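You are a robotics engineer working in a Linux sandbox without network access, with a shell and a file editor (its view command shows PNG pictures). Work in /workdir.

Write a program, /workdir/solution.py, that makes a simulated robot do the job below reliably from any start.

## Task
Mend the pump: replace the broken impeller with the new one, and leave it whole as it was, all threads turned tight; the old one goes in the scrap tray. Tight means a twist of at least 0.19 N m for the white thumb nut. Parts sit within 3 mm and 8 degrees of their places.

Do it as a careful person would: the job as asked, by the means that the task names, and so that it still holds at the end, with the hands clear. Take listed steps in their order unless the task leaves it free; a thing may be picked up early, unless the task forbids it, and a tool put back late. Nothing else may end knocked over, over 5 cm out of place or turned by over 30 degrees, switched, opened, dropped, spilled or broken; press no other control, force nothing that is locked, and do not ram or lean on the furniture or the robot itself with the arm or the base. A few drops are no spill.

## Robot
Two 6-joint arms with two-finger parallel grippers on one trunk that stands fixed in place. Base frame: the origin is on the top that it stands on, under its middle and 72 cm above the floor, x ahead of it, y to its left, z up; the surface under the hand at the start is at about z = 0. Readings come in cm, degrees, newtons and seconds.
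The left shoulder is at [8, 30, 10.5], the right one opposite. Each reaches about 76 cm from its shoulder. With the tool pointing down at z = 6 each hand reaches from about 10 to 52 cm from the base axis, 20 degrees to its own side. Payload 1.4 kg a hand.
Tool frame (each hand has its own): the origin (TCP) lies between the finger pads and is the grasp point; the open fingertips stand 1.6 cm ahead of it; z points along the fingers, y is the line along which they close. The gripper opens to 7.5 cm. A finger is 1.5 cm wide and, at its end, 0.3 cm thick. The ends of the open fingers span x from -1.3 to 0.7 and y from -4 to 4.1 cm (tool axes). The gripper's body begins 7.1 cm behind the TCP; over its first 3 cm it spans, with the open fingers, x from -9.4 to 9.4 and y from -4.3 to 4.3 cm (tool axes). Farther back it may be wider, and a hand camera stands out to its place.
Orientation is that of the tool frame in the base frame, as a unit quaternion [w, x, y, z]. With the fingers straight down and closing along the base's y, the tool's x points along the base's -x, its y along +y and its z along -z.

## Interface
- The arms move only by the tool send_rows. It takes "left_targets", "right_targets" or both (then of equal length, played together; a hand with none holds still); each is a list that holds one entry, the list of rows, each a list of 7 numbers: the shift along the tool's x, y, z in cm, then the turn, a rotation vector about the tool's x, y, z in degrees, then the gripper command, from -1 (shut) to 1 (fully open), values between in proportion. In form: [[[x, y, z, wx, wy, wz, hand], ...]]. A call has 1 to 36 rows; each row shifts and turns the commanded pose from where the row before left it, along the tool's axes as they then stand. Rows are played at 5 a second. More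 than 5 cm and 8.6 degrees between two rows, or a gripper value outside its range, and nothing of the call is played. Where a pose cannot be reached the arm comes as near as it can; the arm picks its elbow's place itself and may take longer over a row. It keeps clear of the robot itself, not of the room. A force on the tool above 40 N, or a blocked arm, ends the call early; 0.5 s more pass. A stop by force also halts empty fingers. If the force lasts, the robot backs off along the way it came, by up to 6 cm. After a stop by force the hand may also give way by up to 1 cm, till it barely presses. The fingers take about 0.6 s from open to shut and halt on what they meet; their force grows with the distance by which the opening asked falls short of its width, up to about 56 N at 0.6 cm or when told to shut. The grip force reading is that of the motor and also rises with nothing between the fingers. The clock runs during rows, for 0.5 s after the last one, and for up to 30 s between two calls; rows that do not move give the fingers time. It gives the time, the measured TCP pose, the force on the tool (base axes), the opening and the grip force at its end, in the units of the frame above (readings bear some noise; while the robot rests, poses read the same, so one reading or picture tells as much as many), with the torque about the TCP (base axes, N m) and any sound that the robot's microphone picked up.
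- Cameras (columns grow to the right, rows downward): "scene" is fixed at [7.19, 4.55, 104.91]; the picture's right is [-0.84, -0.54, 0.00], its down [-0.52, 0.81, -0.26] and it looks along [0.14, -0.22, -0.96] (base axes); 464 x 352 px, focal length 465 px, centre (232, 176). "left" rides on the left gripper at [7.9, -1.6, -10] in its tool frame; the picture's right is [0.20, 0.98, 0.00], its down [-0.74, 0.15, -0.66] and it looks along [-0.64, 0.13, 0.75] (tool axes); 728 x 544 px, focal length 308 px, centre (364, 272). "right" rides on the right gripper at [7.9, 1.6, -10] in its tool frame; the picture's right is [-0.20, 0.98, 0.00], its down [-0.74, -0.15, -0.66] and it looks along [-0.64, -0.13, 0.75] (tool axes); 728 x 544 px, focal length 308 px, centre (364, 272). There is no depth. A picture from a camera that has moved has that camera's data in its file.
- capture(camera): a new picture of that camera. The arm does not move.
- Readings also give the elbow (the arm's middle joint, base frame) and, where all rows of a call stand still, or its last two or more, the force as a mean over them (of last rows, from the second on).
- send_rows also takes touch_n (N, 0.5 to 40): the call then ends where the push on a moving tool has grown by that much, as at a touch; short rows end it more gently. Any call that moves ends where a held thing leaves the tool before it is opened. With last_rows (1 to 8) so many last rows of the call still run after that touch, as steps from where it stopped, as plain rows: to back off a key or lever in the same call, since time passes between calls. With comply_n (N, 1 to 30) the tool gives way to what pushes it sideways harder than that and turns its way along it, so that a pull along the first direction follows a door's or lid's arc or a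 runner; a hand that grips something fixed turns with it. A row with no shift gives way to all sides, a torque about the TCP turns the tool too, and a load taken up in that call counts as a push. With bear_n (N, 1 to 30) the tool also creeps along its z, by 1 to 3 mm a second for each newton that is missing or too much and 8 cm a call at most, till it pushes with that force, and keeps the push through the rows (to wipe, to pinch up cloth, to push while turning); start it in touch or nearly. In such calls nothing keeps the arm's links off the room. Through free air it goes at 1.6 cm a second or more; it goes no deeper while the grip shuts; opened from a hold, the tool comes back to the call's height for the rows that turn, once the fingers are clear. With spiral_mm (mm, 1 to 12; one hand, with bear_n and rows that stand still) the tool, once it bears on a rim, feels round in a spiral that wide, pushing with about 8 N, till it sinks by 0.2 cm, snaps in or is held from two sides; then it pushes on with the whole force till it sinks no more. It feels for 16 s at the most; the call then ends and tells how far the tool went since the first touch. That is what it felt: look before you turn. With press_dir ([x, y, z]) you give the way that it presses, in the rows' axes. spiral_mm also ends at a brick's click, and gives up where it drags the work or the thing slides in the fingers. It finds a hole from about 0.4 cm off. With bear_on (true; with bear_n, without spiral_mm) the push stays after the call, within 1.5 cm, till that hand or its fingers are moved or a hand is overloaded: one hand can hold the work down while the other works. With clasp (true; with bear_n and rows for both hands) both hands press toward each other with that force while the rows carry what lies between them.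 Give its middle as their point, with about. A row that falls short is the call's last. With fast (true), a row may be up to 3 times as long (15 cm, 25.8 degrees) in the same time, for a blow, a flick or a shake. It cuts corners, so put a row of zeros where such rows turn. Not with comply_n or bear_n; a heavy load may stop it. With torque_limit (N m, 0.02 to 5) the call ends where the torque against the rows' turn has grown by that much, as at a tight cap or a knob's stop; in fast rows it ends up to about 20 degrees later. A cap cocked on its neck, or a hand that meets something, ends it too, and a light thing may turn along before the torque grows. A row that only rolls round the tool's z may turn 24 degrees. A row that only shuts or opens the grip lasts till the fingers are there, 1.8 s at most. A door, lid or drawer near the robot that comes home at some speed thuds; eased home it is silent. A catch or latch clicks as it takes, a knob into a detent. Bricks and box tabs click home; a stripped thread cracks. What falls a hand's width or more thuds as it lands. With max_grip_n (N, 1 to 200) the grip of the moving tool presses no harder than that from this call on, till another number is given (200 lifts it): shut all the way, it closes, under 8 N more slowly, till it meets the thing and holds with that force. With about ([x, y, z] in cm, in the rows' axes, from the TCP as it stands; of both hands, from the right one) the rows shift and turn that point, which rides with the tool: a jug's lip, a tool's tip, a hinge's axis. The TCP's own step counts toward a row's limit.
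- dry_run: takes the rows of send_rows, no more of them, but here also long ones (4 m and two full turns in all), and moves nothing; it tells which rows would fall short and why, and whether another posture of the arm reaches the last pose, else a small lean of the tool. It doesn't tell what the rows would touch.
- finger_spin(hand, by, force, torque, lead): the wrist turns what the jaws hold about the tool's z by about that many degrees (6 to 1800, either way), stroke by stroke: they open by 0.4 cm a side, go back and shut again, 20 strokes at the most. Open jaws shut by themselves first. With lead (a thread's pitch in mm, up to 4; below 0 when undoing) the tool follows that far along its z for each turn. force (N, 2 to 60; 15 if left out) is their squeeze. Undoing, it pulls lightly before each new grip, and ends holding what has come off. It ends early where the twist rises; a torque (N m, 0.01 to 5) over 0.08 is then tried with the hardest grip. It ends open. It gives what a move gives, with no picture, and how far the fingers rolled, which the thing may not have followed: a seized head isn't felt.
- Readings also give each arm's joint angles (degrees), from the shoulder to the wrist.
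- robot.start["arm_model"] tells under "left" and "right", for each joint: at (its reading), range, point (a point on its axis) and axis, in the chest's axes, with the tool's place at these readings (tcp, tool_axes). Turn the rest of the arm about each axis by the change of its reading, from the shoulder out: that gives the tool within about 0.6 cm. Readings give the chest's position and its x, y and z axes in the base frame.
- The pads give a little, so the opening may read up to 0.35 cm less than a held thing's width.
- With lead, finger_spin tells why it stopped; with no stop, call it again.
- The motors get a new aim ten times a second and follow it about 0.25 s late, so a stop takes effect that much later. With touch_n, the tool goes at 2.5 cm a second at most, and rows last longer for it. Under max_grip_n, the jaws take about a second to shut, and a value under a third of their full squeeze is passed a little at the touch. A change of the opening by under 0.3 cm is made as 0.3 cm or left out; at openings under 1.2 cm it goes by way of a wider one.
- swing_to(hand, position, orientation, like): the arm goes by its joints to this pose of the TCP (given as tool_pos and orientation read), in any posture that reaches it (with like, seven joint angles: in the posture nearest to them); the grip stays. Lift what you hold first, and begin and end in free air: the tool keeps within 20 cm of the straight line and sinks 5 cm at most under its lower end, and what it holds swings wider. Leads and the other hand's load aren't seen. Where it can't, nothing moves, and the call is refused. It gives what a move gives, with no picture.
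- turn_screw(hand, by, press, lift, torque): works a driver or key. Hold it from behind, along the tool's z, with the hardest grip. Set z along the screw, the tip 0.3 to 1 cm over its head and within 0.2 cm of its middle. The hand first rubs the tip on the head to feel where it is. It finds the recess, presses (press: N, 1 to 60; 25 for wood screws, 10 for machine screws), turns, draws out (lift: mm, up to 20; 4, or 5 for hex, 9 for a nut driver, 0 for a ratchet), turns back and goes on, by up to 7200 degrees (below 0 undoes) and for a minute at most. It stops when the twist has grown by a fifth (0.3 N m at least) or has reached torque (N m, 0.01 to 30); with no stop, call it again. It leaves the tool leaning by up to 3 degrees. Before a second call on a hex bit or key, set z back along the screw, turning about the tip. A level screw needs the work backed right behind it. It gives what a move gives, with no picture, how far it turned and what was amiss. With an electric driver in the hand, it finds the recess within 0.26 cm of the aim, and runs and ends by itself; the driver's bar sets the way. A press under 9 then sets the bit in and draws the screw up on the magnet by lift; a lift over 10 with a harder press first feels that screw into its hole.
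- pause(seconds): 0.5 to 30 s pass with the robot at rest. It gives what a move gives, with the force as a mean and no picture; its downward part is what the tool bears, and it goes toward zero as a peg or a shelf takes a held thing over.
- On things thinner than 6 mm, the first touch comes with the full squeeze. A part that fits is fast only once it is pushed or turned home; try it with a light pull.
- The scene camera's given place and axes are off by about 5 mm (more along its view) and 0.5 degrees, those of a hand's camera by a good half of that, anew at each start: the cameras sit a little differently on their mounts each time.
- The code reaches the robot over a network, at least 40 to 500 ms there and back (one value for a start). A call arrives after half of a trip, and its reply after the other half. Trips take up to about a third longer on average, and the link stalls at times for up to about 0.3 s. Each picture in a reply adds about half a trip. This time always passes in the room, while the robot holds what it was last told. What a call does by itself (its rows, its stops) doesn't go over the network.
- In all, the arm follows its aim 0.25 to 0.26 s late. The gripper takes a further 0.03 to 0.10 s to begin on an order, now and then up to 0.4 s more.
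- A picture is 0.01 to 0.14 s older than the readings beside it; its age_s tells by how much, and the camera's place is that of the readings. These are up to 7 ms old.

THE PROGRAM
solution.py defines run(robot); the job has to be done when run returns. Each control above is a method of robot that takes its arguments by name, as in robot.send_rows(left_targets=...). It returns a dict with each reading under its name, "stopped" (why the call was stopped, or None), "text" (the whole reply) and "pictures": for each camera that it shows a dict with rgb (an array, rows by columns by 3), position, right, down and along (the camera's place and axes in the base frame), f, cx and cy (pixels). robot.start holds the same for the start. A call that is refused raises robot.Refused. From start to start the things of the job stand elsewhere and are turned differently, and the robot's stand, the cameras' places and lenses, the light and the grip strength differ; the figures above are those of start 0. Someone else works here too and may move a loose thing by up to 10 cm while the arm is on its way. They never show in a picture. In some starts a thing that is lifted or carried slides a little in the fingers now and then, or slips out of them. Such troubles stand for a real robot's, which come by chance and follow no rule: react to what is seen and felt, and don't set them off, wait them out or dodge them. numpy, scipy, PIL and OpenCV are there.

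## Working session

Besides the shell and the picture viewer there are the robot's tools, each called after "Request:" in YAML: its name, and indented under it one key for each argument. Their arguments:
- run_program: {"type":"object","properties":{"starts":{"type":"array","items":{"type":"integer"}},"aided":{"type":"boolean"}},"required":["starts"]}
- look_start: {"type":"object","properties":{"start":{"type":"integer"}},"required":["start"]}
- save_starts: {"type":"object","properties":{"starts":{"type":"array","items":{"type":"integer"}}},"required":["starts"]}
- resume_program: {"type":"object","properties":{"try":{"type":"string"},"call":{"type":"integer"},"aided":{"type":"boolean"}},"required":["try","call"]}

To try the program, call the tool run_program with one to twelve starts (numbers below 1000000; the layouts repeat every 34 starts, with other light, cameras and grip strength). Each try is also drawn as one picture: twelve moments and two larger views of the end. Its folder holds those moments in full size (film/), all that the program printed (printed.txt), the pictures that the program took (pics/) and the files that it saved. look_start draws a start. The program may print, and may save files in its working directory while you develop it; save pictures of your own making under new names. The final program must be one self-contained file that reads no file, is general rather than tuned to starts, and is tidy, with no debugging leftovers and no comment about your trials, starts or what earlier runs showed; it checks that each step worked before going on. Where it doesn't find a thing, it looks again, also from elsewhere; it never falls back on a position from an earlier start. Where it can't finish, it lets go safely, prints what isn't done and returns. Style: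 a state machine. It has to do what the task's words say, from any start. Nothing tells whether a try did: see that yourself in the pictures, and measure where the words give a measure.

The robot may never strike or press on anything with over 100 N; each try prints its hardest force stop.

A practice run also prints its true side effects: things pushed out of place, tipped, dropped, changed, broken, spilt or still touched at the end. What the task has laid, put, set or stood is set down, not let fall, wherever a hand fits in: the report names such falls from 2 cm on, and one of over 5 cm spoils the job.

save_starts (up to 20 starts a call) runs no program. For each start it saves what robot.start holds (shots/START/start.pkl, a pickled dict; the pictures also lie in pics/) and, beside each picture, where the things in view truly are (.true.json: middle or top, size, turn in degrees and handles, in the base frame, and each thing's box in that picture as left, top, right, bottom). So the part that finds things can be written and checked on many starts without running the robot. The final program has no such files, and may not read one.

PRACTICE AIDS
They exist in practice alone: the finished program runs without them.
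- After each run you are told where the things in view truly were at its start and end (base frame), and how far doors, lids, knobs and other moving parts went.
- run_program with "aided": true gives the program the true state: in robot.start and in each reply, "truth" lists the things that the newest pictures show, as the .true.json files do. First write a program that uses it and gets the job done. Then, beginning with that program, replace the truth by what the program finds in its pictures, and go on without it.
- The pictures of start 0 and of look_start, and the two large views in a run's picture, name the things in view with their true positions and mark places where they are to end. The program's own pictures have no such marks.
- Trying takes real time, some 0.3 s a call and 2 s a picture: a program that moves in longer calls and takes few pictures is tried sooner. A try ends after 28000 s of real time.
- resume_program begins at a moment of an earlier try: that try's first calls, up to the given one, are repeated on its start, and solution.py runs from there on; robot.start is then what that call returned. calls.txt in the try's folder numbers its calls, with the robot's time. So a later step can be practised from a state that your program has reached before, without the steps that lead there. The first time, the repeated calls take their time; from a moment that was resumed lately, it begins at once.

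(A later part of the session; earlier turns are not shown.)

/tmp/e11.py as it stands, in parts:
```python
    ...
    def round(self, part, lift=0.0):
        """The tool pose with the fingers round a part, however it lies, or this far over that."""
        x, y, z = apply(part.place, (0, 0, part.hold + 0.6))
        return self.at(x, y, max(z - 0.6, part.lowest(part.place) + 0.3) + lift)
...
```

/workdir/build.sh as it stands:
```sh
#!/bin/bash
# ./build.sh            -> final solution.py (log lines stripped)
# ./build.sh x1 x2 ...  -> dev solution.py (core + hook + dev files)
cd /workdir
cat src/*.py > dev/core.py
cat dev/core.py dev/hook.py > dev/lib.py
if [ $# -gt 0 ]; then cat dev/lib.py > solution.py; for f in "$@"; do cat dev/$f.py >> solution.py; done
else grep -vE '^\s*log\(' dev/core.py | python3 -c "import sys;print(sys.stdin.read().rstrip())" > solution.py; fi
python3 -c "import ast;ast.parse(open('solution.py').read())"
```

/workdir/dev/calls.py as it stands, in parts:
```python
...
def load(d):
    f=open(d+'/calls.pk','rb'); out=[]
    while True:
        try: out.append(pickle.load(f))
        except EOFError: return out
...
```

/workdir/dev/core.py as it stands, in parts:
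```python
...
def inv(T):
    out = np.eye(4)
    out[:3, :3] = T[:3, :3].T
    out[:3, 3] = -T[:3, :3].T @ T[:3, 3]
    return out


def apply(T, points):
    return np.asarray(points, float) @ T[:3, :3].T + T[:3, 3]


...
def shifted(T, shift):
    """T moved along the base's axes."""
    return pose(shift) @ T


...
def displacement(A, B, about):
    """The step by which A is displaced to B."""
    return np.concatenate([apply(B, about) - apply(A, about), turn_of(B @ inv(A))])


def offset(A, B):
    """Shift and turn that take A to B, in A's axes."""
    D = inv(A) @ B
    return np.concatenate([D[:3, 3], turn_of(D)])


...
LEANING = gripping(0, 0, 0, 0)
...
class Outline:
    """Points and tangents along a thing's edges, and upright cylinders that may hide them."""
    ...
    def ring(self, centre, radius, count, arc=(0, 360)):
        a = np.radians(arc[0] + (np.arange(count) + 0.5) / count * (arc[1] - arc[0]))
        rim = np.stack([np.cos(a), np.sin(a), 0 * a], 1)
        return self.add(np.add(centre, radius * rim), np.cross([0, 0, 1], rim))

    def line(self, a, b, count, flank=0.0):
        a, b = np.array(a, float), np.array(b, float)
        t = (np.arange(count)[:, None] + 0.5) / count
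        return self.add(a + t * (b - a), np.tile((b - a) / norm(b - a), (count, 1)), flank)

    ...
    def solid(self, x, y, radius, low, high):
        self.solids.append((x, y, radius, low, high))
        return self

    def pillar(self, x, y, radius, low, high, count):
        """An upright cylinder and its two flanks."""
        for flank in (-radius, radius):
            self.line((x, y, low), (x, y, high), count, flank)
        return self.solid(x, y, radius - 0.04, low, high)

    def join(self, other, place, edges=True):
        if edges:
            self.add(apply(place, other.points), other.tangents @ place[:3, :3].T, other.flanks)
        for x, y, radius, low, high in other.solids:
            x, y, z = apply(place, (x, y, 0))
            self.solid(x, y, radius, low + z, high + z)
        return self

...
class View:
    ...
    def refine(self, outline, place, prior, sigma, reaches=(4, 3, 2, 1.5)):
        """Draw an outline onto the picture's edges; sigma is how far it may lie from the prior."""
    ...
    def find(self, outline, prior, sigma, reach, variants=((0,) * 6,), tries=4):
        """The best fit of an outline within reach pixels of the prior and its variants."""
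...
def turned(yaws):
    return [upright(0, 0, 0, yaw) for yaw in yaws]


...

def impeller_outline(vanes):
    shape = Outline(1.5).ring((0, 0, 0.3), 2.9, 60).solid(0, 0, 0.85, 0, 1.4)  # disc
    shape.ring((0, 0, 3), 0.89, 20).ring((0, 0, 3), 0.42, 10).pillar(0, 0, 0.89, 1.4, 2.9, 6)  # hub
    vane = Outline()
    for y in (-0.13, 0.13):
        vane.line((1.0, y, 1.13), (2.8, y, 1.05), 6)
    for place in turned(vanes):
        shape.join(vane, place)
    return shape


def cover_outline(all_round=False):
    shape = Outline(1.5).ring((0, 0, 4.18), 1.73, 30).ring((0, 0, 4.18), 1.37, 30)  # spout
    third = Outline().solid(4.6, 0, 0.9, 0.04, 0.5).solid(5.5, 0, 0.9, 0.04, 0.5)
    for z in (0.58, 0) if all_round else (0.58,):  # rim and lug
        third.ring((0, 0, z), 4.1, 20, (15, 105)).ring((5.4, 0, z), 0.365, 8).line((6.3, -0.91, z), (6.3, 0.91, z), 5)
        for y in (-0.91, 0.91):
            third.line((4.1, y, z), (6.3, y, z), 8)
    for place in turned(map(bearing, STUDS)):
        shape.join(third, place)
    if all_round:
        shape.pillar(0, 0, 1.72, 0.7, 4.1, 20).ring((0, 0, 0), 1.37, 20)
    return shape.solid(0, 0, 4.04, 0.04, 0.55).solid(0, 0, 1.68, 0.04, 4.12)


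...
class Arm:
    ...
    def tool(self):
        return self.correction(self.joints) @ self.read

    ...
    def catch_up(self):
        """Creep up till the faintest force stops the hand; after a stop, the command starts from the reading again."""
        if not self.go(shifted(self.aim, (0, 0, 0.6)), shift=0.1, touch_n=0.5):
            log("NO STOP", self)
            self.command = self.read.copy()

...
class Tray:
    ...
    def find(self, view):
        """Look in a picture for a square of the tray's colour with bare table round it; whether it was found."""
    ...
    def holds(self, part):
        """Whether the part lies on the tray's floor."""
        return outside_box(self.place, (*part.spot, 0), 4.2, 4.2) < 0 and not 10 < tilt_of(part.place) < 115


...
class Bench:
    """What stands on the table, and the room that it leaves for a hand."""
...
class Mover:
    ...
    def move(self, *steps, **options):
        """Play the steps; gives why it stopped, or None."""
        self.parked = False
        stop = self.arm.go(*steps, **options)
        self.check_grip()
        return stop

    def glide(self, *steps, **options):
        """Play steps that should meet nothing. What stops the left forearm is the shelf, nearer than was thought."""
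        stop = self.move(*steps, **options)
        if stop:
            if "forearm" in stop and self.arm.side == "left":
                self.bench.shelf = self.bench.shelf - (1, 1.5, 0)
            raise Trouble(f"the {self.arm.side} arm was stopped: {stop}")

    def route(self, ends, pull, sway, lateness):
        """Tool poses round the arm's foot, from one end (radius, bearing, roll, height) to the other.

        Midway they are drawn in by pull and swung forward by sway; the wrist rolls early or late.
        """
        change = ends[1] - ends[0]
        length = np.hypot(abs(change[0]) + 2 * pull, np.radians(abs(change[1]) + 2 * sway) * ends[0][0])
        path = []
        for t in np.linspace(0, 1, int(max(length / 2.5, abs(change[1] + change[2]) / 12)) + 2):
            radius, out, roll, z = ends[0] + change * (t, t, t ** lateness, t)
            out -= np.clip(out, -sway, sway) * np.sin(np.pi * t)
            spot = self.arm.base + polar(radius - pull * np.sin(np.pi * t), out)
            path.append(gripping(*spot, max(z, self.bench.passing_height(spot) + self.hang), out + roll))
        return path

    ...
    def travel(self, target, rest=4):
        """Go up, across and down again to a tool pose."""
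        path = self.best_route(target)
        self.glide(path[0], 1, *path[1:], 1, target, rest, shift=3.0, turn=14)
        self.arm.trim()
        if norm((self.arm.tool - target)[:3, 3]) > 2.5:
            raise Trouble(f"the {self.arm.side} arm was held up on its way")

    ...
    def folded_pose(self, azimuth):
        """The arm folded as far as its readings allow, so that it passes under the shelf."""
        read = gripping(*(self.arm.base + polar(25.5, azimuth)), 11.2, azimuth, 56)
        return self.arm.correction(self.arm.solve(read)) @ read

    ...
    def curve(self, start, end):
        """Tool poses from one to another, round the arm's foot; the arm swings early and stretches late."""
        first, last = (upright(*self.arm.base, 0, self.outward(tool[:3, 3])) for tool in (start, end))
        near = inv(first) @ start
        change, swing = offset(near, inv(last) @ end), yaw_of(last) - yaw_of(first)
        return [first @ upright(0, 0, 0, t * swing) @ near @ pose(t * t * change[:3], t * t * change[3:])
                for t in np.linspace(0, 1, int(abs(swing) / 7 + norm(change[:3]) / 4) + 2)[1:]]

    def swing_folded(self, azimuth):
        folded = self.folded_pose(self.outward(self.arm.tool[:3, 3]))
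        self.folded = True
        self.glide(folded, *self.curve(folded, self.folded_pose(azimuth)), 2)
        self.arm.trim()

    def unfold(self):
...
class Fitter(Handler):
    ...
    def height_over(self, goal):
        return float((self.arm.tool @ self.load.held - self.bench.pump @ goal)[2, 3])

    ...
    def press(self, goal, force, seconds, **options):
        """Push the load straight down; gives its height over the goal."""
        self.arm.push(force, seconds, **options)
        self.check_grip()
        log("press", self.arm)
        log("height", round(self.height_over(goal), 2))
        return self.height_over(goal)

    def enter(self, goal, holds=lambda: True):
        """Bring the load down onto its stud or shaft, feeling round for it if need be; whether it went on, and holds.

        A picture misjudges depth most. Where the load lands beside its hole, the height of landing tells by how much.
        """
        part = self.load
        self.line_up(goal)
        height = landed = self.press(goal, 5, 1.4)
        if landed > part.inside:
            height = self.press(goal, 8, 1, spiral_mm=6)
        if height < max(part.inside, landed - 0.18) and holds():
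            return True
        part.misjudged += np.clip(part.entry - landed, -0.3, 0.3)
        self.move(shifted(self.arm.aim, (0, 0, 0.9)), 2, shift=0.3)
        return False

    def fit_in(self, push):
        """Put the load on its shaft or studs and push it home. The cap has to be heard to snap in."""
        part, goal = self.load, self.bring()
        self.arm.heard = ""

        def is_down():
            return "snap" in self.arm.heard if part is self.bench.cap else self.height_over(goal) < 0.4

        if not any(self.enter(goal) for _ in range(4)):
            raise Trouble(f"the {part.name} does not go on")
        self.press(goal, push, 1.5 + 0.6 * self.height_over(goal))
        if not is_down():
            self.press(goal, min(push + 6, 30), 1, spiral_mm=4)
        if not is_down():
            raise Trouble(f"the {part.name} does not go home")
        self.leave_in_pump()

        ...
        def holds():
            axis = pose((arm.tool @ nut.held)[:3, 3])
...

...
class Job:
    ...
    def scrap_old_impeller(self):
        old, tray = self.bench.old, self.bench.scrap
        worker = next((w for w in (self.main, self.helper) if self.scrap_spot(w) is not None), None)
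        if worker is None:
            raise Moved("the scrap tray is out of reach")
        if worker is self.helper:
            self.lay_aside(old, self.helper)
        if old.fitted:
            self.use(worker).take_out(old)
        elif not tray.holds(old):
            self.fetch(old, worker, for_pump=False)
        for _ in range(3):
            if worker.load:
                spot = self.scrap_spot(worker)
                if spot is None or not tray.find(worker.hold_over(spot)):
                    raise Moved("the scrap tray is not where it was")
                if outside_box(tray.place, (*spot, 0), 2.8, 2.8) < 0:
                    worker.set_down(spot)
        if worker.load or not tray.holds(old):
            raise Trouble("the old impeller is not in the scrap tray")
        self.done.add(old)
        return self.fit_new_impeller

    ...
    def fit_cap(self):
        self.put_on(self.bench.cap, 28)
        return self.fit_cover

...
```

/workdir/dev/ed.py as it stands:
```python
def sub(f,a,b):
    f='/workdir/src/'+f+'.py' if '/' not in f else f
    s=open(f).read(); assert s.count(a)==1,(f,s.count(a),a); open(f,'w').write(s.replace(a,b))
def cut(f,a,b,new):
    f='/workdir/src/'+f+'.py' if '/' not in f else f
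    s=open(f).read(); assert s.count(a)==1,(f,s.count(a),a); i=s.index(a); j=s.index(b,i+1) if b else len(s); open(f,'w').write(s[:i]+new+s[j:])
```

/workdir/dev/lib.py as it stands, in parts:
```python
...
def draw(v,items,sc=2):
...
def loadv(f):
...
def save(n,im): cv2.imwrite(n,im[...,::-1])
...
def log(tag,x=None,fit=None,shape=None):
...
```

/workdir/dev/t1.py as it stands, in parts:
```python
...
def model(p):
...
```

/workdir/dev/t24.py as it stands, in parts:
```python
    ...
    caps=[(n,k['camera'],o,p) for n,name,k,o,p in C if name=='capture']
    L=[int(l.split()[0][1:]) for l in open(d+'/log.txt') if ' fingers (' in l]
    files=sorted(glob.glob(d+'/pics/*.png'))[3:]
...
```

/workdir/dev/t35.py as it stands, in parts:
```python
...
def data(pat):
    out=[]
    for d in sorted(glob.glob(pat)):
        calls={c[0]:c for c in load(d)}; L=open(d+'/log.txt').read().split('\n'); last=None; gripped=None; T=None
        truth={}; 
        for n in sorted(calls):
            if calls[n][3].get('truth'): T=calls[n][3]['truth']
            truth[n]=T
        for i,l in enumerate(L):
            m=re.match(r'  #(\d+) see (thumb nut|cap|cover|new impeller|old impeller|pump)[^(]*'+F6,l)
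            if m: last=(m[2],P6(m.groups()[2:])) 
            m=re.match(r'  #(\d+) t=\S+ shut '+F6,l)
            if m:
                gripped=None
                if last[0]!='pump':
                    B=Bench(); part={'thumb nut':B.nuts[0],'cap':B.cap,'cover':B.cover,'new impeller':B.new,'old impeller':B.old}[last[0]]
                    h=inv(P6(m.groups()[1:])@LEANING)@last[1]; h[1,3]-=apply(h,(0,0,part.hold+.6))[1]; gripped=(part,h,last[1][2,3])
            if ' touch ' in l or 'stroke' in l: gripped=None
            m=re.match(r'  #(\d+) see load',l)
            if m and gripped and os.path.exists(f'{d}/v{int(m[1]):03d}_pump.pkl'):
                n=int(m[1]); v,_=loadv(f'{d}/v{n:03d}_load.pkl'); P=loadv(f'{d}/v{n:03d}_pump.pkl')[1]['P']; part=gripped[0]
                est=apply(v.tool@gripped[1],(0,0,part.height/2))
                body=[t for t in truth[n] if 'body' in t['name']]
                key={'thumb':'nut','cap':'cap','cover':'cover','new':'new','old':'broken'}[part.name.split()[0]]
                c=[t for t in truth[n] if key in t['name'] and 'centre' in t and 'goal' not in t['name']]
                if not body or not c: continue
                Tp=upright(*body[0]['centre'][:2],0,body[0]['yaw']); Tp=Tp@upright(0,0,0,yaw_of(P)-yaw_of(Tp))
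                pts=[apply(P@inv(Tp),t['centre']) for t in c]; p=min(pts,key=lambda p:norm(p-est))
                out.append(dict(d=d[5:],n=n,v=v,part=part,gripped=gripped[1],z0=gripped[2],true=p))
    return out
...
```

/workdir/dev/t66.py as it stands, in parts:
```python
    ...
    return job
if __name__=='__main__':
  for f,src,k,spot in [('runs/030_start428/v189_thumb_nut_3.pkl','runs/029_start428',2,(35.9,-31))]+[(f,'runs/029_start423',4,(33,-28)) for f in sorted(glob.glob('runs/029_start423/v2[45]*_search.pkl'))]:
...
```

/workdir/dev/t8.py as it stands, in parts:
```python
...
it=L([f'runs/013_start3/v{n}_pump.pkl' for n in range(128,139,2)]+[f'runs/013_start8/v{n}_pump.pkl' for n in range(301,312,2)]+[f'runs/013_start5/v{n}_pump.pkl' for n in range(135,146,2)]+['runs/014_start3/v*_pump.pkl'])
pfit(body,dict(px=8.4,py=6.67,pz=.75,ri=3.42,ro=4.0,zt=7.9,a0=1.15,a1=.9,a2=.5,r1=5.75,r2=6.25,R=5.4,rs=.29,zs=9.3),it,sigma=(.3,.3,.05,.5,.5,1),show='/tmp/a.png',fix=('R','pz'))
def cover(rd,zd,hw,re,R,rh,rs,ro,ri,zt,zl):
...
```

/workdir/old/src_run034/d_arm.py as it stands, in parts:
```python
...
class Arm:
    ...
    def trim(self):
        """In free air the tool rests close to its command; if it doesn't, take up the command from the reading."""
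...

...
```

```bash
cd /workdir; cat > /tmp/e10.py <<'E'
import sys; sys.path.insert(0,'dev')
from ed import *
sub('f1_mover','''        self.glide(path[0], 1, *path[1:], 1, target, rest, shift=3.0, turn=14)
        self.arm.trim()
''','''        self.glide(path[0], 1, *path[1:], 1, target, rest, shift=3.0, turn=14)
        self.trim(target)
''')
sub('f1_mover','''        self.glide(folded, *self.curve(folded, self.folded_pose(azimuth)), 2)
        self.arm.trim()
''','''        self.glide(folded, *self.curve(folded, self.folded_pose(azimuth)), 2)
        self.trim(self.folded_pose(azimuth))
''')
sub('f1_mover','''    def route(self, ends''','''    def trim(self, target):
        """If the hand has come to rest well off a target in free air, bring its command in step and go there again."""
        if self.arm.astray:
            log("trim", offset(self.arm.read, self.arm.command))
            self.arm.catch_up()
            self.glide(target, 3, shift=1)

    def route(self, ends''')
sub('f3_fitter','''    def enter(self, goal, holds=lambda: True):
        """Bring the load down onto its stud or shaft, feeling round for it if need be; whether it went on, and holds.
''','''    def feel_round(self, goal, force, reach):
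        """Press the load round in a spiral, then right the hand over where it has got to; gives its height."""
        arm, before = self.arm, self.arm.aim
        self.press(goal, force, 1, spiral_mm=reach)
        arm.catch_up()
        self.move(shifted(before, ((arm.tool - before) @ self.load.held)[:3, 3] - (0, 0, 0.2)), 2)
        log("righted", arm)
        log("height", round(self.height_over(goal), 2))
        return self.height_over(goal)

    def enter(self, goal, holds=None):
        """Bring the load down onto its stud or shaft, feeling round for it if need be; whether it went on, or holds.
''')
sub('f3_fitter','''            height = self.press(goal, 8, 1, spiral_mm=6)
        if height < max(part.inside, landed - 0.18) and holds():''','''            height = self.feel_round(goal, 8, 6)
        if holds() if holds else height < max(part.inside, landed - 0.16):''')
sub('f3_fitter','self.press(goal, min(push + 6, 30), 1, spiral_mm=4)','self.feel_round(goal, min(push + 6, 30), 4)')
E
python3 /tmp/e10.py; ./build.sh xa
cat > dev/t82.py <<'E'
"""consistency of in-hand fits within one grip, for a model. usage: part runs-glob"""
import sys
from t66 import *
def grips(d,state):
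    L=open(d+'/log.txt').read().split('\n'); on=False; cur=[]; out=[]
    for l in L:
        if l.startswith('=='): on=l.split()[1]==state; n0=int(l.split()[2][1:])
        if on and ' shut ' in l: cur=[]; out.append(cur)
        if on and 'see load' in l: cur.append(int(l.split()[0][1:]))
    return [g for g in out if len(g)>2]
def held_fits(d,g,outline,hold):
    res=[]
    for n in g[:5]:
        try: v,D=loadv(f'{d}/v{n:03d}_load.pkl')
        except FileNotFoundError: continue
        if not res: first=inv(v.tool)@D['P']
        prior=v.tool@first
        depths=v.depths(apply(prior,outline.middle),np.linspace(-0.5,0.5,5))
        fit=v.find(outline,prior,(0.4,0.4,0.4,0.3,0.3,1),10,depths)
        free=v.refine(outline,fit.place,fit.place,(1,1,1,8,8,8))
        G=inv(v.tool@inv(LEANING))
        res.append((*(G@fit.place)[:3,3],fit.score,fit.support,free.support-fit.support,*displacement(fit.place,free.place,outline.middle)[3:5],*(G@D['P'])[:3,3]))
    return np.array(res)
if __name__=='__main__':
    state,k={'new':('fit_new_impeller','new'),'cap':('fit_cap','cap'),'cover':('fit_cover','cover')}[sys.argv[1]]
    p=getattr(Bench(),k); S=[]
    for d in sorted(glob.glob(sys.argv[2])):
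        for g in grips(d,state)[:1]:
            r=held_fits(d,g,p.outline,p.hold)
            if len(r): print(d[5:],'mean',r[:,:3].mean(0),'range',np.ptp(r[:,:3],axis=0),'score %.2f sup %.2f gain %.2f'%tuple(r[:,3:6].mean(0)),'tilt',r[:,6:8].mean(0).round(1),'old mean',r[:,8:].mean(0),'range',np.ptp(r[:,8:],axis=0))
E
python3 dev/t82.py new 'runs/034*'
```

```text
034_start1022 mean [ 0.35  0.06 -1.74] range [0.17 0.04 0.16] score 0.63 sup 0.48 gain 0.02 tilt [ 0.9 -0.2] old mean [ 0.27  0.05 -1.67] range [0.21 0.09 0.15]
034_start1024 mean [-0.01  0.01 -1.67] range [0.1  0.03 0.1 ] score 0.64 sup 0.46 gain 0.01 tilt [-0.7  0.8] old mean [-0.01  0.01 -1.67] range [0.09 0.03 0.09]
034_start1029 mean [ 0.27  0.02 -1.17] range [0.48 0.13 0.28] score 0.53 sup 0.41 gain 0.01 tilt [ 0.3 -0. ] old mean [ 0.33  0.01 -1.2 ] range [0.37 0.12 0.28]
034_start1032 mean [ 0.15  0.03 -1.79] range [0.12 0.03 0.1 ] score 0.61 sup 0.45 gain 0.00 tilt [-0.6  0.3] old mean [ 0.13  0.04 -1.78] range [0.07 0.02 0.06]
034_start1036 mean [ 0.08  0.08 -1.64] range [0.02 0.01 0.02] score 0.72 sup 0.55 gain 0.00 tilt [-0.1  0.5] old mean [ 0.08  0.08 -1.64] range [0.02 0.01 0.01]
034_start1039 mean [ 0.1   0.04 -1.69] range [0.04 0.04 0.05] score 0.67 sup 0.49 gain 0.01 tilt [-0.6  0.4] old mean [ 0.1   0.05 -1.69] range [0.04 0.04 0.05]
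034_start1042 mean [ 0.06  0.03 -1.73] range [0.15 0.04 0.16] score 0.54 sup 0.40 gain 0.02 tilt [-1.4  0.2] old mean [ 0.07  0.03 -1.74] range [0.17 0.04 0.17]
034_start1045 mean [-0.08  0.02 -1.79] range [0.03 0.02 0.04] score 0.73 sup 0.55 gain 0.00 tilt [-0.3  0.5] old mean [-0.08  0.02 -1.79] range [0.03 0.02 0.04]
034_start1047 mean [-0.02  0.03 -1.73] range [0.05 0.01 0.04] score 0.52 sup 0.39 gain -0.00 tilt [-0.3  0.6] old mean [-0.03  0.03 -1.71] range [0.01 0.01 0.01]
034_start1050 mean [ 0.04  0.   -1.62] range [0.04 0.   0.03] score 0.63 sup 0.46 gain 0.01 tilt [-0.2 -0. ] old mean [ 0.09 -0.   -1.66] range [0.18 0.01 0.13]
034_start1052 mean [ 0.25  0.01 -1.21] range [0.04 0.01 0.04] score 0.62 sup 0.46 gain 0.01 tilt [-0.8  0.5] old mean [ 0.28 -0.01 -1.24] range [0.08 0.02 0.06]
034_start1053 mean [-0.29  0.02 -1.83] range [0.11 0.03 0.08] score 0.59 sup 0.43 gain 0.01 tilt [ 0.2 -0.6] old mean [-0.29  0.02 -1.82] range [0.14 0.04 0.14]
```

```bash
cd /workdir; python3 - <<'E'
import sys; sys.path.insert(0,'dev')
from ed import *
cut('c_shapes','def impeller_outline','def cover_outline','''def impeller_outline(vanes):
    shape = Outline(1.5).ring((0, 0, 0.3), 2.9, 48).ring((0, 0, 0), 2.9, 48).solid(0, 0, 2.86, 0.02, 0.28)  # disc
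    shape.ring((0, 0, 3), 0.89, 20).ring((0, 0, 3), 0.42, 10).pillar(0, 0, 0.89, 1.4, 2.9, 6)  # hub
    vane = Outline()
    for y in (-0.13, 0.13):
        vane.line((1.0, y, 1.13), (2.8, y, 1.05), 6)
    for place in turned(vanes):
        shape.join(vane, place)
    return shape.solid(0, 0, 0.85, 0.02, 1.4)


''')
E
./build.sh xa; python3 dev/t82.py new 'runs/034*' | cut -c1-130
cat > dev/t81.py <<'E'
from t66 import *
p=Bench().new; ims=[]
for s in (1029,1036,1042,1045,1047,1053):
    d=f'runs/034_start{s}'; L=open(d+'/log.txt').read(); n=int(re.findall(r'#(\d+) see load',L[L.index('== fit_new'):])[2])
    v,D=loadv(f'{d}/v{n}_load.pkl'); prior=D['P']
    fit=v.find(p.outline,prior,(0.4,0.4,0.4,0.3,0.3,1),10,v.depths(apply(prior,p.outline.middle),np.linspace(-0.5,0.5,5)))
    im=draw(v,[(p.outline,fit.place)],4)[140*4:280*4,290*4:440*4]; ims.append(im)
save('/tmp/a.png',np.vstack([np.hstack(ims[:3]),np.hstack(ims[3:])]))
E
python3 dev/t81.py
```

```text
034_start1022 mean [ 0.24  0.03 -1.65] range [0.14 0.   0.13] score 0.65 sup 0.50 gain 0.02 tilt [ 0.8 -0.4] old mean [ 0.27  0.05
034_start1024 mean [ 0.04 -0.01 -1.71] range [0.08 0.02 0.07] score 0.65 sup 0.50 gain 0.02 tilt [-0.7  0.6] old mean [-0.01  0.01
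034_start1029 mean [ 0.29  0.02 -1.17] range [0.04 0.01 0.06] score 0.63 sup 0.49 gain 0.00 tilt [-0.2  0.1] old mean [ 0.33  0.01
034_start1032 mean [ 0.12  0.04 -1.76] range [0.09 0.01 0.08] score 0.64 sup 0.50 gain 0.01 tilt [-0.4  0. ] old mean [ 0.13  0.04
034_start1036 mean [ 0.13  0.07 -1.67] range [0.03 0.01 0.03] score 0.76 sup 0.59 gain -0.00 tilt [0.  0.4] old mean [ 0.08  0.08 
034_start1039 mean [ 0.16  0.02 -1.74] range [0.06 0.02 0.06] score 0.70 sup 0.53 gain -0.01 tilt [-0.4  0.3] old mean [ 0.1   0.0
034_start1042 mean [ 0.06  0.03 -1.73] range [0.12 0.04 0.13] score 0.63 sup 0.48 gain 0.02 tilt [-1.2  0.1] old mean [ 0.07  0.03
034_start1045 mean [-0.02  0.   -1.84] range [0.07 0.02 0.06] score 0.78 sup 0.58 gain 0.01 tilt [-0.2  0.4] old mean [-0.08  0.02
034_start1047 mean [-0.08  0.04 -1.68] range [0.04 0.   0.02] score 0.59 sup 0.47 gain -0.00 tilt [-0.3  0.2] old mean [-0.03  0.0
034_start1050 mean [ 0.13 -0.   -1.69] range [0.11 0.   0.1 ] score 0.67 sup 0.50 gain 0.00 tilt [-0.1 -0.5] old mean [ 0.09 -0.  
034_start1052 mean [ 0.21  0.02 -1.17] range [0.05 0.01 0.05] score 0.69 sup 0.54 gain 0.00 tilt [-0.4  0.4] old mean [ 0.28 -0.01
034_start1053 mean [-0.28  0.01 -1.85] range [0.06 0.01 0.05] score 0.63 sup 0.47 gain 0.01 tilt [ 0.2 -0.7] old mean [-0.29  0.02
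```

View /tmp/a.png

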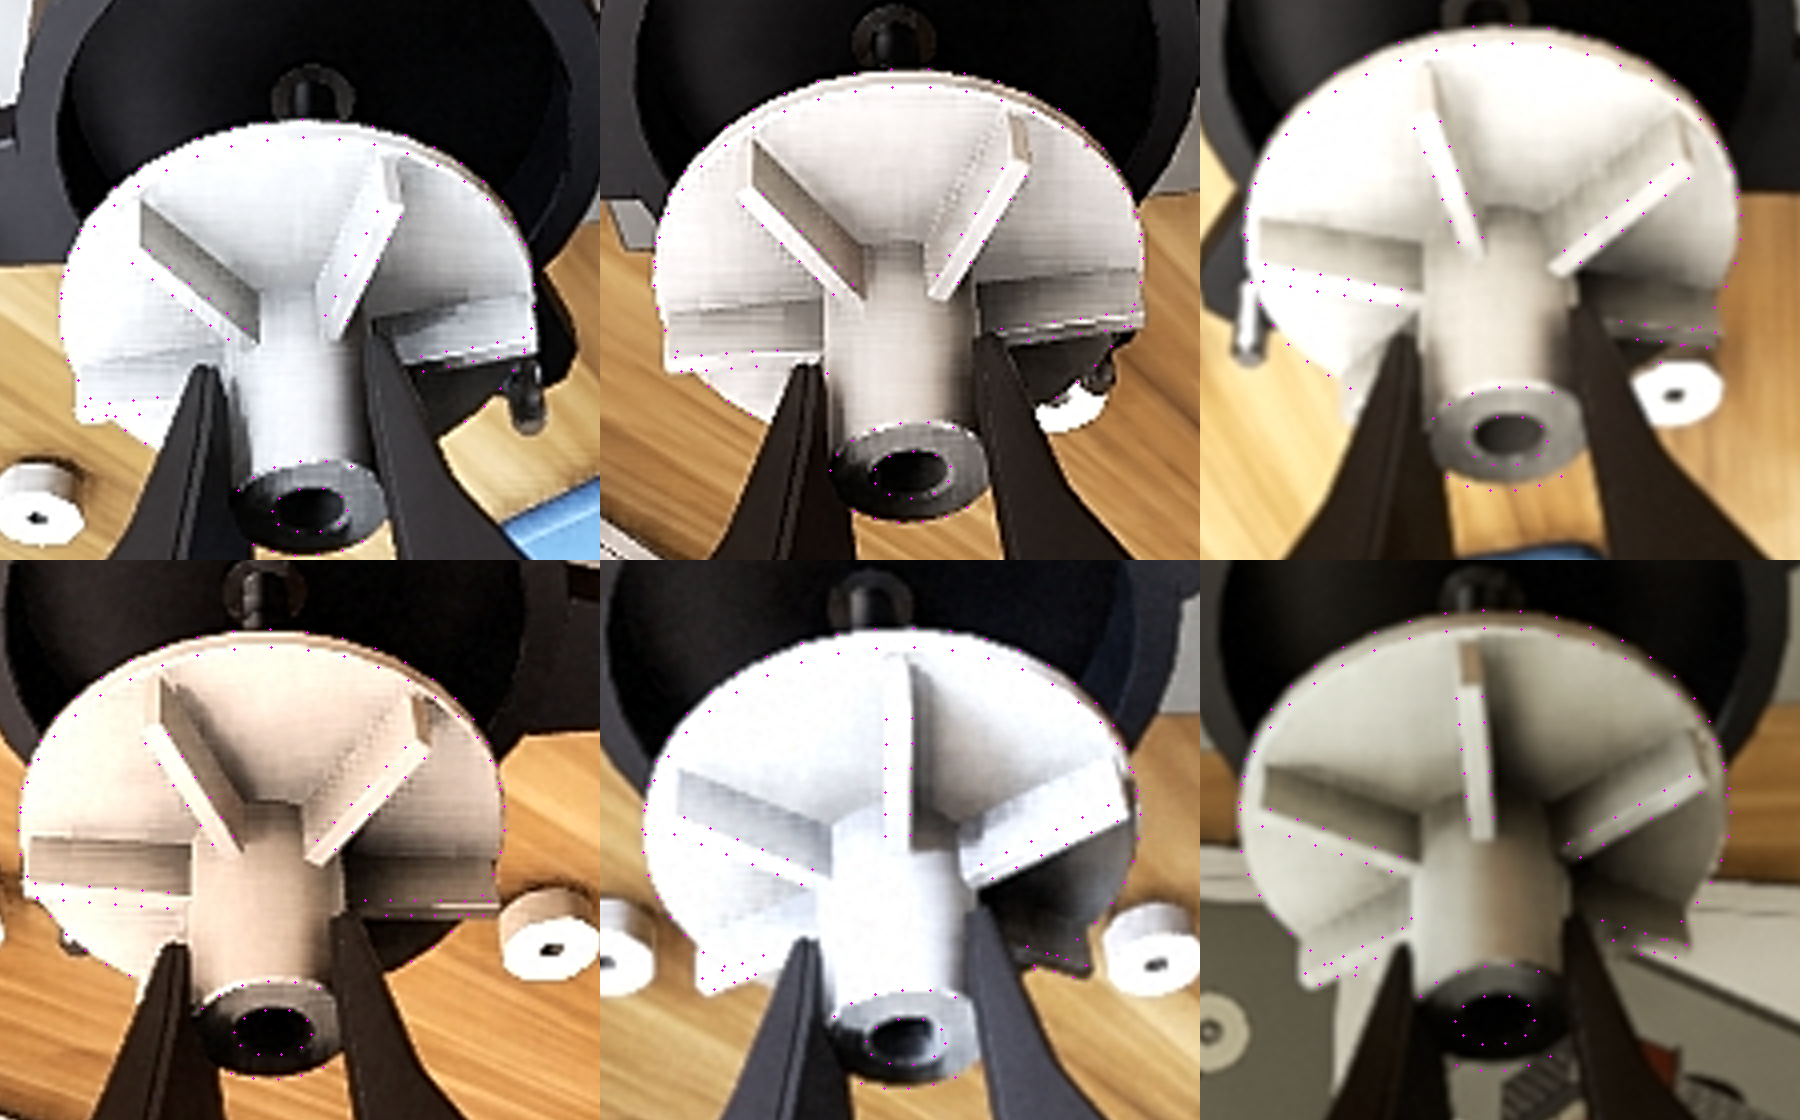

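```bash
cd /workdir; cat > dev/t83.py <<'E'
from t82 import *
def model(t=0.3,R=2.9,rh=0.89,ri=0.42,v0=1.13,v1=1.05,w=0.13,H=3.0):
    s=Outline(1.5).ring((0,0,t),R,48).ring((0,0,0),R,48).solid(0,0,R-.04,0.02,t-.02)
    s.ring((0,0,H),rh,20).ring((0,0,H),ri,10).pillar(0,0,rh,1.4,H-.1,6)
    vane=Outline()
    for y in (-w,w): vane.line((1.0,y,v0),(2.8,y,v1),6)
    for p in turned(range(0,360,60)): s.join(vane,p)
    return s.solid(0,0,.85,.02,1.4)
V=[]
for d in sorted(glob.glob('runs/034*')+glob.glob('runs/029*')):
    for g in grips(d,'fit_new_impeller')[:1]:
        for n in g[1:3]:
            v,D=loadv(f'{d}/v{n:03d}_load.pkl'); o=model(); P=D['P']
            V.append((v,v.find(o,P,(0.4,0.4,0.4,0.3,0.3,1),10,v.depths(apply(P,o.middle),np.linspace(-0.5,0.5,5))).place))
def val(k): 
    o=model(**k); return np.mean([v.refine(o,P,P,(.4,.4,.4,.5,.5,2),(2.5,2,1.5)).support for v,P in V])
k=dict(t=0.3,R=2.9,rh=0.89,ri=0.42,v0=1.13,v1=1.05,w=0.13,H=3.0); best=val(k); print(len(V),best)
for it in range(2):
  for n,st in (('t',.03),('rh',.02),('ri',.02),('v0',.04),('v1',.04),('w',.015)):
    for s in (st,-st):
        while True:
            k2=dict(k); k2[n]=round(k[n]+s,3); x=val(k2)
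            if x<=best+3e-4: break
            k,best=k2,x
  print(k,best)
E
time python3 dev/t83.py; grep -n "impeller_outline" src/*.py
```

```text
46 0.3612399362595527
{'t': 0.24, 'R': 2.9, 'rh': 0.85, 'ri': 0.42, 'v0': 1.29, 'v1': 1.17, 'w': 0.13, 'H': 3.0} 0.40399806585501497
{'t': 0.24, 'R': 2.9, 'rh': 0.83, 'ri': 0.42, 'v0': 1.29, 'v1': 1.17, 'w': 0.13, 'H': 3.0} 0.40490669484625724
src/c_shapes.py:52:def impeller_outline(vanes):
src/e_bench.py:135:        self.old, self.new = (Part(name, impeller_outline(vanes), upright(0, 0, IMPELLER_SEAT), radius=2.9, height=3.0,
real	0m16.944s
user	0m15.888s
sys	0m1.089s
```

```bash
cd /workdir; sed -n 1,301p src/e_bench.py
```

```text
# ---------------------------------------------------------------- the bench

class Part:
    """A loose part: its looks, how it is gripped and fitted, and where it is."""

    def __init__(self, name, outline, seat, radius, height, width, hold, entry, inside, period, yaws=(0,), tilts=(0,), warmth=0):
        self.name, self.outline = name, outline
        self.all_round = outline  # with the edges that show only when it has tipped over
        self.rim = None           # where it is taken then, if not at its usual grip
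        self.seat = seat      # its pose in the pump
        self.radius, self.height = radius, height
        self.width = width    # of the piece that the fingers grip
        self.hold = hold      # the height of the fingertips over its foot
        self.entry = entry    # how far over its seat it meets its stud or shaft,
        self.inside = inside  # and under which height it counts as on it
        self.period = period  # the turn after which it fits again
        self.yaws = yaws      # the turns at which it looks different
        self.tilts = tilts    # those at which it may come to rest after a fall
        self.warmth = warmth  # by how much its colour is warmer or colder than the table's, at the least
        self.small = radius < 2
        self.leeway = (1, 1, 0.05, 0.3, 0.3, 10) if self.small else (1, 1, 0.3, 1.5, 1.5, 5)  # for fits on a floor
        self.fitted = True
        self.missed = False   # the fingers or the camera did not find it there
        self.proud = 0.0      # how far it was seen to stand over its seat
        self.undone = 0.0     # how far a nut is turned off its seat
        self.berth = None     # the spot on the table that is kept free for it
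        self.place = None     # its pose while it lies on the bench
        self.lost = False     # it is not at that place, and has to be looked for
        self.fallen = False   # it may lie there any way up
        self.gripped = None   # its pose in the tool's axes as it was gripped,
        self.held = None      # and as it was last seen there
        self.misjudged = 0.0  # how much higher it sits in the fingers than pictures show
        self.tried = []       # the ways in which the hand has failed to get it

    @property
    def spot(self):
        return apply(self.place, self.outline.middle)[:2]

    @property
    def standing(self):
        return tilt_of(self.place) < 30

    @property
    def handle(self):
        """The height along its axis, and the width, at which the fingers take it as it lies."""
        return self.rim if self.rim and not self.standing else ((self.hold + self.height) / 2, self.width)

    @property
    def narrowest(self):
        return min(self.width, self.height)

    @property
    def bulk(self):
        return [(0, 0, self.radius, 0, 1.0), (0, 0, self.width / 2, 0, self.height)]

    def outline_at(self, place):
        return self.outline if tilt_of(place) < 60 else self.all_round

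    def lowest(self, place):
        return float(min(apply(place, self.outline.points)[:, 2].min(), place[2, 3]))

    def attitudes(self, tilt):
        """The poses in which it lies on a floor at this tilt, with its middle over the origin."""
        yaws = range(0, 360, 20 if self.small else 6) if 0 < tilt < 180 else yaw_of(self.place) + np.array(self.yaws)
        tipped = pose(turn=(0, tilt, 0)) @ upright(0, 0, 0, -30 if tilt else 0)  # between two lugs or vanes
        places = [turn @ tipped @ pose(-self.outline.middle) for turn in turned(yaws)]
        return [shifted(place, (0, 0, -self.lowest(place))) for place in places]

    def grasp(self, yaw, lift=0.0):
        """The tool pose at which it is gripped where it stands, or this far over that."""
        return self.place @ gripping(0, 0, self.hold + lift, yaw - yaw_of(self.place))


class Tray:
    """A square tray, known by its colour."""

    FLOOR = 0.4

    def __init__(self, name, height, coloured):
        self.name, self.height, self.coloured = name, height, coloured
        self.place = None

    def find(self, view):
        """Look in a picture for a square of the tray's colour with bare table round it; whether it was found."""
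        def cells(xs, ys):
            return np.stack(np.meshgrid(np.arange(*xs, 0.5), np.arange(*ys, 0.5), [0.7 * self.height]), -1)[:, :, 0]

        spots = cells((-2, 55), (-64, 64))
        red, blue = view.hues(spots).transpose(2, 0, 1)
        own = self.coloured(red, blue) & (np.linalg.norm(spots - view.eye, axis=2) < 1.8 * view.eye[2])
        evidence = np.where(own, 1.0, -1.0 * (red - blue > 0.4))
        matches = []
        for turn in turned(range(0, 90, 5)):
            beyond = outside_box(turn, cells((-12, 12.5), (-12, 12.5)), 7, 7)
            match = cv2.filter2D(evidence, -1, np.where(beyond < 0, 1.0, -1.0 * (beyond < 1.5))) / (beyond < 0).sum()
            matches.append((match.max(), shifted(turn, spots.reshape(-1, 3)[match.argmax()] * (1, 1, 0))))
        score, place = max(matches, key=lambda match: match[0])
        share = own[outside_box(place, spots, 7, 7) < 0].mean()
        log(self.name, (round(float(score), 2), round(float(share), 2), place))
        found = score > 0.58 and share > 0.38
        if found:
            self.place = place
        return found

    def holds(self, part):
        """Whether the part lies on the tray's floor."""
        return outside_box(self.place, (*part.spot, 0), 4.2, 4.2) < 0 and not 10 < tilt_of(part.place) < 115


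def is_red(red, blue):
    return (red > 0.28) & (red + blue > 0.2)


def is_blue(red, blue):
    return (blue > 0) & (blue - red > 0.13) & (red < -0.08)


class Bench:
    """What stands on the table, and the room that it leaves for a hand."""

    FIXTURES = [(0, 0, 2.2, 0, 100), (0, 0, 5, 0, 8), (6, -30, 7.5, 0, 14), (6, 30, 7.5, 0, 14)]  # the mast, the arms' feet

    def __init__(self):
        self.pump = self.leaflet = self.shelf = None
        self.scrap = Tray("scrap tray", 2.5, is_red)
        self.spares = Tray("spares tray", 1.2, is_blue)
        self.nuts = [Part(f"thumb nut {k + 1}", nut_outline(), upright(*stud, NUT_SEAT), radius=1.3, height=1.5,
                          width=2.4, hold=0.45, entry=0.8, inside=0.7, period=30, tilts=(0, 38, 90, 180), warmth=-0.3)
                     for k, stud in enumerate(STUDS)]
        self.cover = Part("cover", cover_outline(), upright(0, 0, COVER_SEAT), radius=6.4, height=4.2,
                          width=3.4, hold=1.3, entry=1.4, inside=1.1, period=360, yaws=range(-60, 60, 5),
                          tilts=(0, 123), warmth=-0.4)
        self.cap = Part("cap", cap_outline(), upright(0, 0, CAP_SEAT), radius=0.9, height=1.5,
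                        width=1.6, hold=0.3, entry=0.8, inside=0.5, period=360, tilts=(0, 90, 180), warmth=0.5)
        self.old, self.new = (Part(name, impeller_outline(vanes), upright(0, 0, IMPELLER_SEAT), radius=2.9, height=3.0,
                                   width=1.65, hold=1.6, entry=3.8, inside=3.5, period=60, yaws=yaws, tilts=(0, 131))
                              for name, vanes, yaws in (("old impeller", (), (0,)),
                                                        ("new impeller", range(30, 360, 60), range(-30, 30, 10))))
        self.cover.all_round = cover_outline(all_round=True)
        self.old.rim = self.new.rim = (0.3, 5.8)
        self.new.fitted = False
        self.parts = [*self.nuts, self.cover, self.cap, self.old, self.new]

    # ---- looks

    def pump_outline(self):
        shape = body_outline(not self.cover.fitted)
        for part in self.parts:
            if part.fitted:
                shape.join(part.outline, part.seat, edges=part is self.cover or part in self.nuts)
        return shape

    def find_pump(self, view):
        """Look for the pump in a picture of the whole table; whether it was found."""
        fits = view.hunt(self.pump_outline(), grid((12, 44), (-32, 32), 8), 8, turned(range(0, 360, 10)),
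                         (1, 1, 0.5, 0.7, 0.7, 4), 12)
        log("scene pump", [(round(fit.score, 2), f6(fit.place)) for fit in fits[:1]])
        expected = bool(fits) and self.pump is not None and norm((fits[0].place - self.pump)[:2, 3]) < 12
        found = bool(fits) and fits[0].score > (0.38 if expected else 0.55)
        if found:
            self.pump = upright(*fits[0].place[:2, 3], 0, yaw_of(fits[0].place))
        return found

    def find_leaflet(self, view):
        """Look for the leaflet that stands behind the pump; whether it was found."""
        spots = [] if self.pump is None else grid((38, 62), self.pump[1, 3] + np.array([-9, 9]), 6)
        fits = view.hunt(leaflet_outline(), spots, 6, turned(range(-24, 25, 3)), (1, 1, 0.3, 0.5, 0.5, 3), 8)
        log("scene leaflet", [(round(fit.score, 2), f6(fit.place)) for fit in fits[:1]])
        found = bool(fits) and fits[0].score > 0.5
        if found:
            self.leaflet = upright(*fits[0].place[:2, 3], 0, yaw_of(fits[0].place))
        return found

    def hides(self, view, points):
        """Which of these points near the table lie behind the pump or the leaflet."""
        behind = self.off_leaflet(points) < -0.5
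        points, eye = (apply(inv(self.pump), p) for p in (points, view.eye))
        return behind | behind_cylinders(points, eye, self.pump_outline().solids) & (points[:, 2] < 4.5)

    def colour_test(self, view, part):
        """A test of whether a picture shows the part's colour at a pose. Glare and shade may hide most of it."""
        table = np.array([s for s in grid((2, 50), (-56, 56), 4) if self.elbow_room(s[:2]) > 0.5])
        table = table[view.shows(table)]
        if not part.warmth or len(table) < 3:
            return lambda place: True
        plain = np.percentile(view.hues(table) @ (1, -1), 75)
        face = [view.camera[:3, :2] @ polar(share * min(part.radius, 2.5), angle)
                for share in (0.4, 0.7) for angle in range(0, 360, 20)]

        def test(place):
            warmer = view.hues(apply(place, part.outline.middle) + face) @ (1, -1) - plain
            return np.mean(warmer / part.warmth > 1) > 0.2

        return test

    def is_part(self, view, part, fit):
        """Whether a fit is a good one of this part, rather than of another, of a drawing or of the table's grain."""
        outline, middle = part.outline_at(fit.place), apply(fit.place, part.outline.middle)
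        alike = [p for p in self.parts if p is not part and not p.lost and p.radius > part.radius - 1]
        places = [(p, self.pump @ p.seat if p.fitted else p.place) for p in alike]
        if any(place is not None and norm(apply(place, p.outline.middle) - middle) < 1.5 for p, place in places):
            return False
        if fit.score < 0.55 or fit.count < 0.3 * len(part.outline.points) or view.filled(outline, fit.place) > 0.8:
            return False
        aloft = part.lowest(fit.place) > 2.5 and norm(middle[:2] - self.pump[:2, 3]) > 7
        if aloft or self.hides(view, [middle])[0] or view.crosswise(outline, fit.place) < 0.22:
            return False
        return self.colour_test(view, part)(fit.place)

    # ---- room

    def place_shelf(self):
        """A shelf overhangs the table to the left of the job's things; work out its near corner from them."""
        marks = ((self.leaflet, (-22.6, 36.5)), (self.spares.place, (0.7, 9.5)), (self.scrap.place, (1.5, 63.5)))
        if self.spares.place is not None or self.scrap.place is not None:
            corners = [place[:2, 3] + step for place, step in marks if place is not None]
            self.shelf = np.array([*np.mean(corners, 0), 33.0])

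    def shelf_room(self, spheres):
        return float((np.linalg.norm(np.maximum(self.shelf - spheres[:, :3], 0), axis=1) - spheres[:, 3]).min())

    def off_leaflet(self, points):
        """How far each point lies in front of the leaflet, or beside it."""
        x, y, z = apply(inv(self.leaflet), points).T
        return np.maximum(0.47 * z - 0.88 * x, np.abs(y) - 21)

    def headroom(self, tool, closely=False):
        """How far the hand's body stays from the table, the leaflet, the fixtures and the pump, roughly or closely."""
        points = apply(tool, HAND)
        pump = [(0, 0, 2.0, 0, 12.1), (0, 0, 6.8, 0, 10), (0, 0, 8.8, 0, 7.5)]
        if closely:
            studs = [(*stud, 1.3 if nut.fitted else 0.5, 0, 10 if nut.fitted else 9.4) for stud, nut in zip(STUDS, self.nuts)]
            pump = self.pump_outline().solids + OUTLET + studs
        gaps = clear_of(pump, apply(inv(self.pump), points)), clear_of(self.FIXTURES, points), self.off_leaflet(points) - 0.5
        return float(min(np.min(gaps), points[:, 2].min()))

    def snags(self, points, gap):
        """How many of these points come nearer than gap to anything that stands on the table."""
        things = [(self.pump, self.pump_outline().solids + OUTLET), (np.eye(4), self.FIXTURES)]
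        things += [(part.place, part.bulk) for part in self.parts if part.place is not None]
        gaps = [clear_of(solids, apply(inv(place), points)) for place, solids in things]
        for place, halves, top in ((self.pump, (8.4, 6.67), 0.75), (self.pump @ pose((2.2, 0, 0)), (5.2, 3), 5)):
            gaps.append(np.maximum(outside_box(place, points, *halves), points[:, 2] - top))  # base plate and motor
        for tray in (self.scrap, self.spares):
            gaps.append(np.maximum(np.abs(outside_box(tray.place, points, 6.8, 6.8)) - 0.5, points[:, 2] - tray.height))
        return int((np.min([*gaps, self.off_leaflet(points)], 0) < gap).sum())

    def elbow_room(self, spot, ignore=None):
        """How far a spot on the table lies from everything that stands there or is to lie there."""
        boxes = [(self.leaflet @ pose((10, 0, 0)), 11, 22), (self.pump, 8.5, 7.5), (self.scrap.place, 7, 7),
                 (self.spares.place, 7, 7), (pose((6, -30, 0)), 6, 11), (pose((6, 30, 0)), 6, 11)]
        gaps = [norm(spot) - 6] + [outside_box(place, (*spot, 0), *halves) for place, *halves in boxes]
        for part in self.parts:
            taken = part.berth if part.place is None else part.spot
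            if taken is not None and part is not ignore:
                gaps.append(norm(spot - taken) - part.radius)
        return float(min(gaps))

    def floor(self, spot):
        """The height of what a part lies on at this spot."""
        point = (*spot[:2], 0)
        in_pump = apply(inv(self.pump), point)[:2]
        if min(norm(in_pump - stud) for stud in STUDS) < 0.6:
            return NUT_SEAT + 0.6
        if norm(in_pump) < 4:
            return NUT_SEAT if self.cover.fitted else IMPELLER_SEAT + 0.7 * (self.old.fitted or self.new.fitted)
        if any(outside_box(tray.place, point, 6.7, 6.7) < 0 for tray in (self.scrap, self.spares)):
            return Tray.FLOOR
        return 0.75 if outside_box(self.pump, point, 8.4, 6.67) < 0 else 0.0

    def passing_height(self, spot):
        """The height at which fingertips, or the foot of what they hold, pass over a spot."""
        return float(np.interp(norm(spot - self.pump[:2, 3]), (13, 19), (self.ceiling, 6.0)))

    @property
    def ceiling(self):
        return 13.5 if self.cover.fitted else 13.0


def clear_of(solids, points):
    """How far each point lies from the nearest of these upright cylinders (x, y, radius, low, high)."""
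    x, y, z = points.T
    return np.min([np.max([np.hypot(x - a, y - b) - radius, low - z, z - high], 0)
                   for a, b, radius, low, high in solids], 0)


def apart(spheres, others):
    return float((cdist(spheres[:, :3], others[:, :3]) - spheres[:, 3:] - others[:, 3]).min(initial=99))


def outside_box(place, points, half_x, half_y):
    beyond = np.abs(apply(inv(place), points))[..., :2] - (half_x, half_y)
    return np.linalg.norm(np.maximum(beyond, 0), axis=-1) + np.minimum(beyond.max(-1), 0)


def levelled(place, height):
    """The upright pose with the same turn and the same point at this height."""
    x, y, z = apply(place, (0, 0, height))
    return upright(x, y, z - height, yaw_of(place))
```

```bash
cd /workdir; sed -i 's/turned(range(0,360,60))/turned(range(30,360,60))/' dev/t83.py; python3 dev/t83.py
```

```text
46 0.526729500843075
{'t': 0.24, 'R': 2.9, 'rh': 0.85, 'ri': 0.44, 'v0': 1.17, 'v1': 1.05, 'w': 0.13, 'H': 3.0} 0.5703070338017926
{'t': 0.24, 'R': 2.9, 'rh': 0.85, 'ri': 0.42, 'v0': 1.17, 'v1': 1.05, 'w': 0.13, 'H': 3.0} 0.5715379499518501
```

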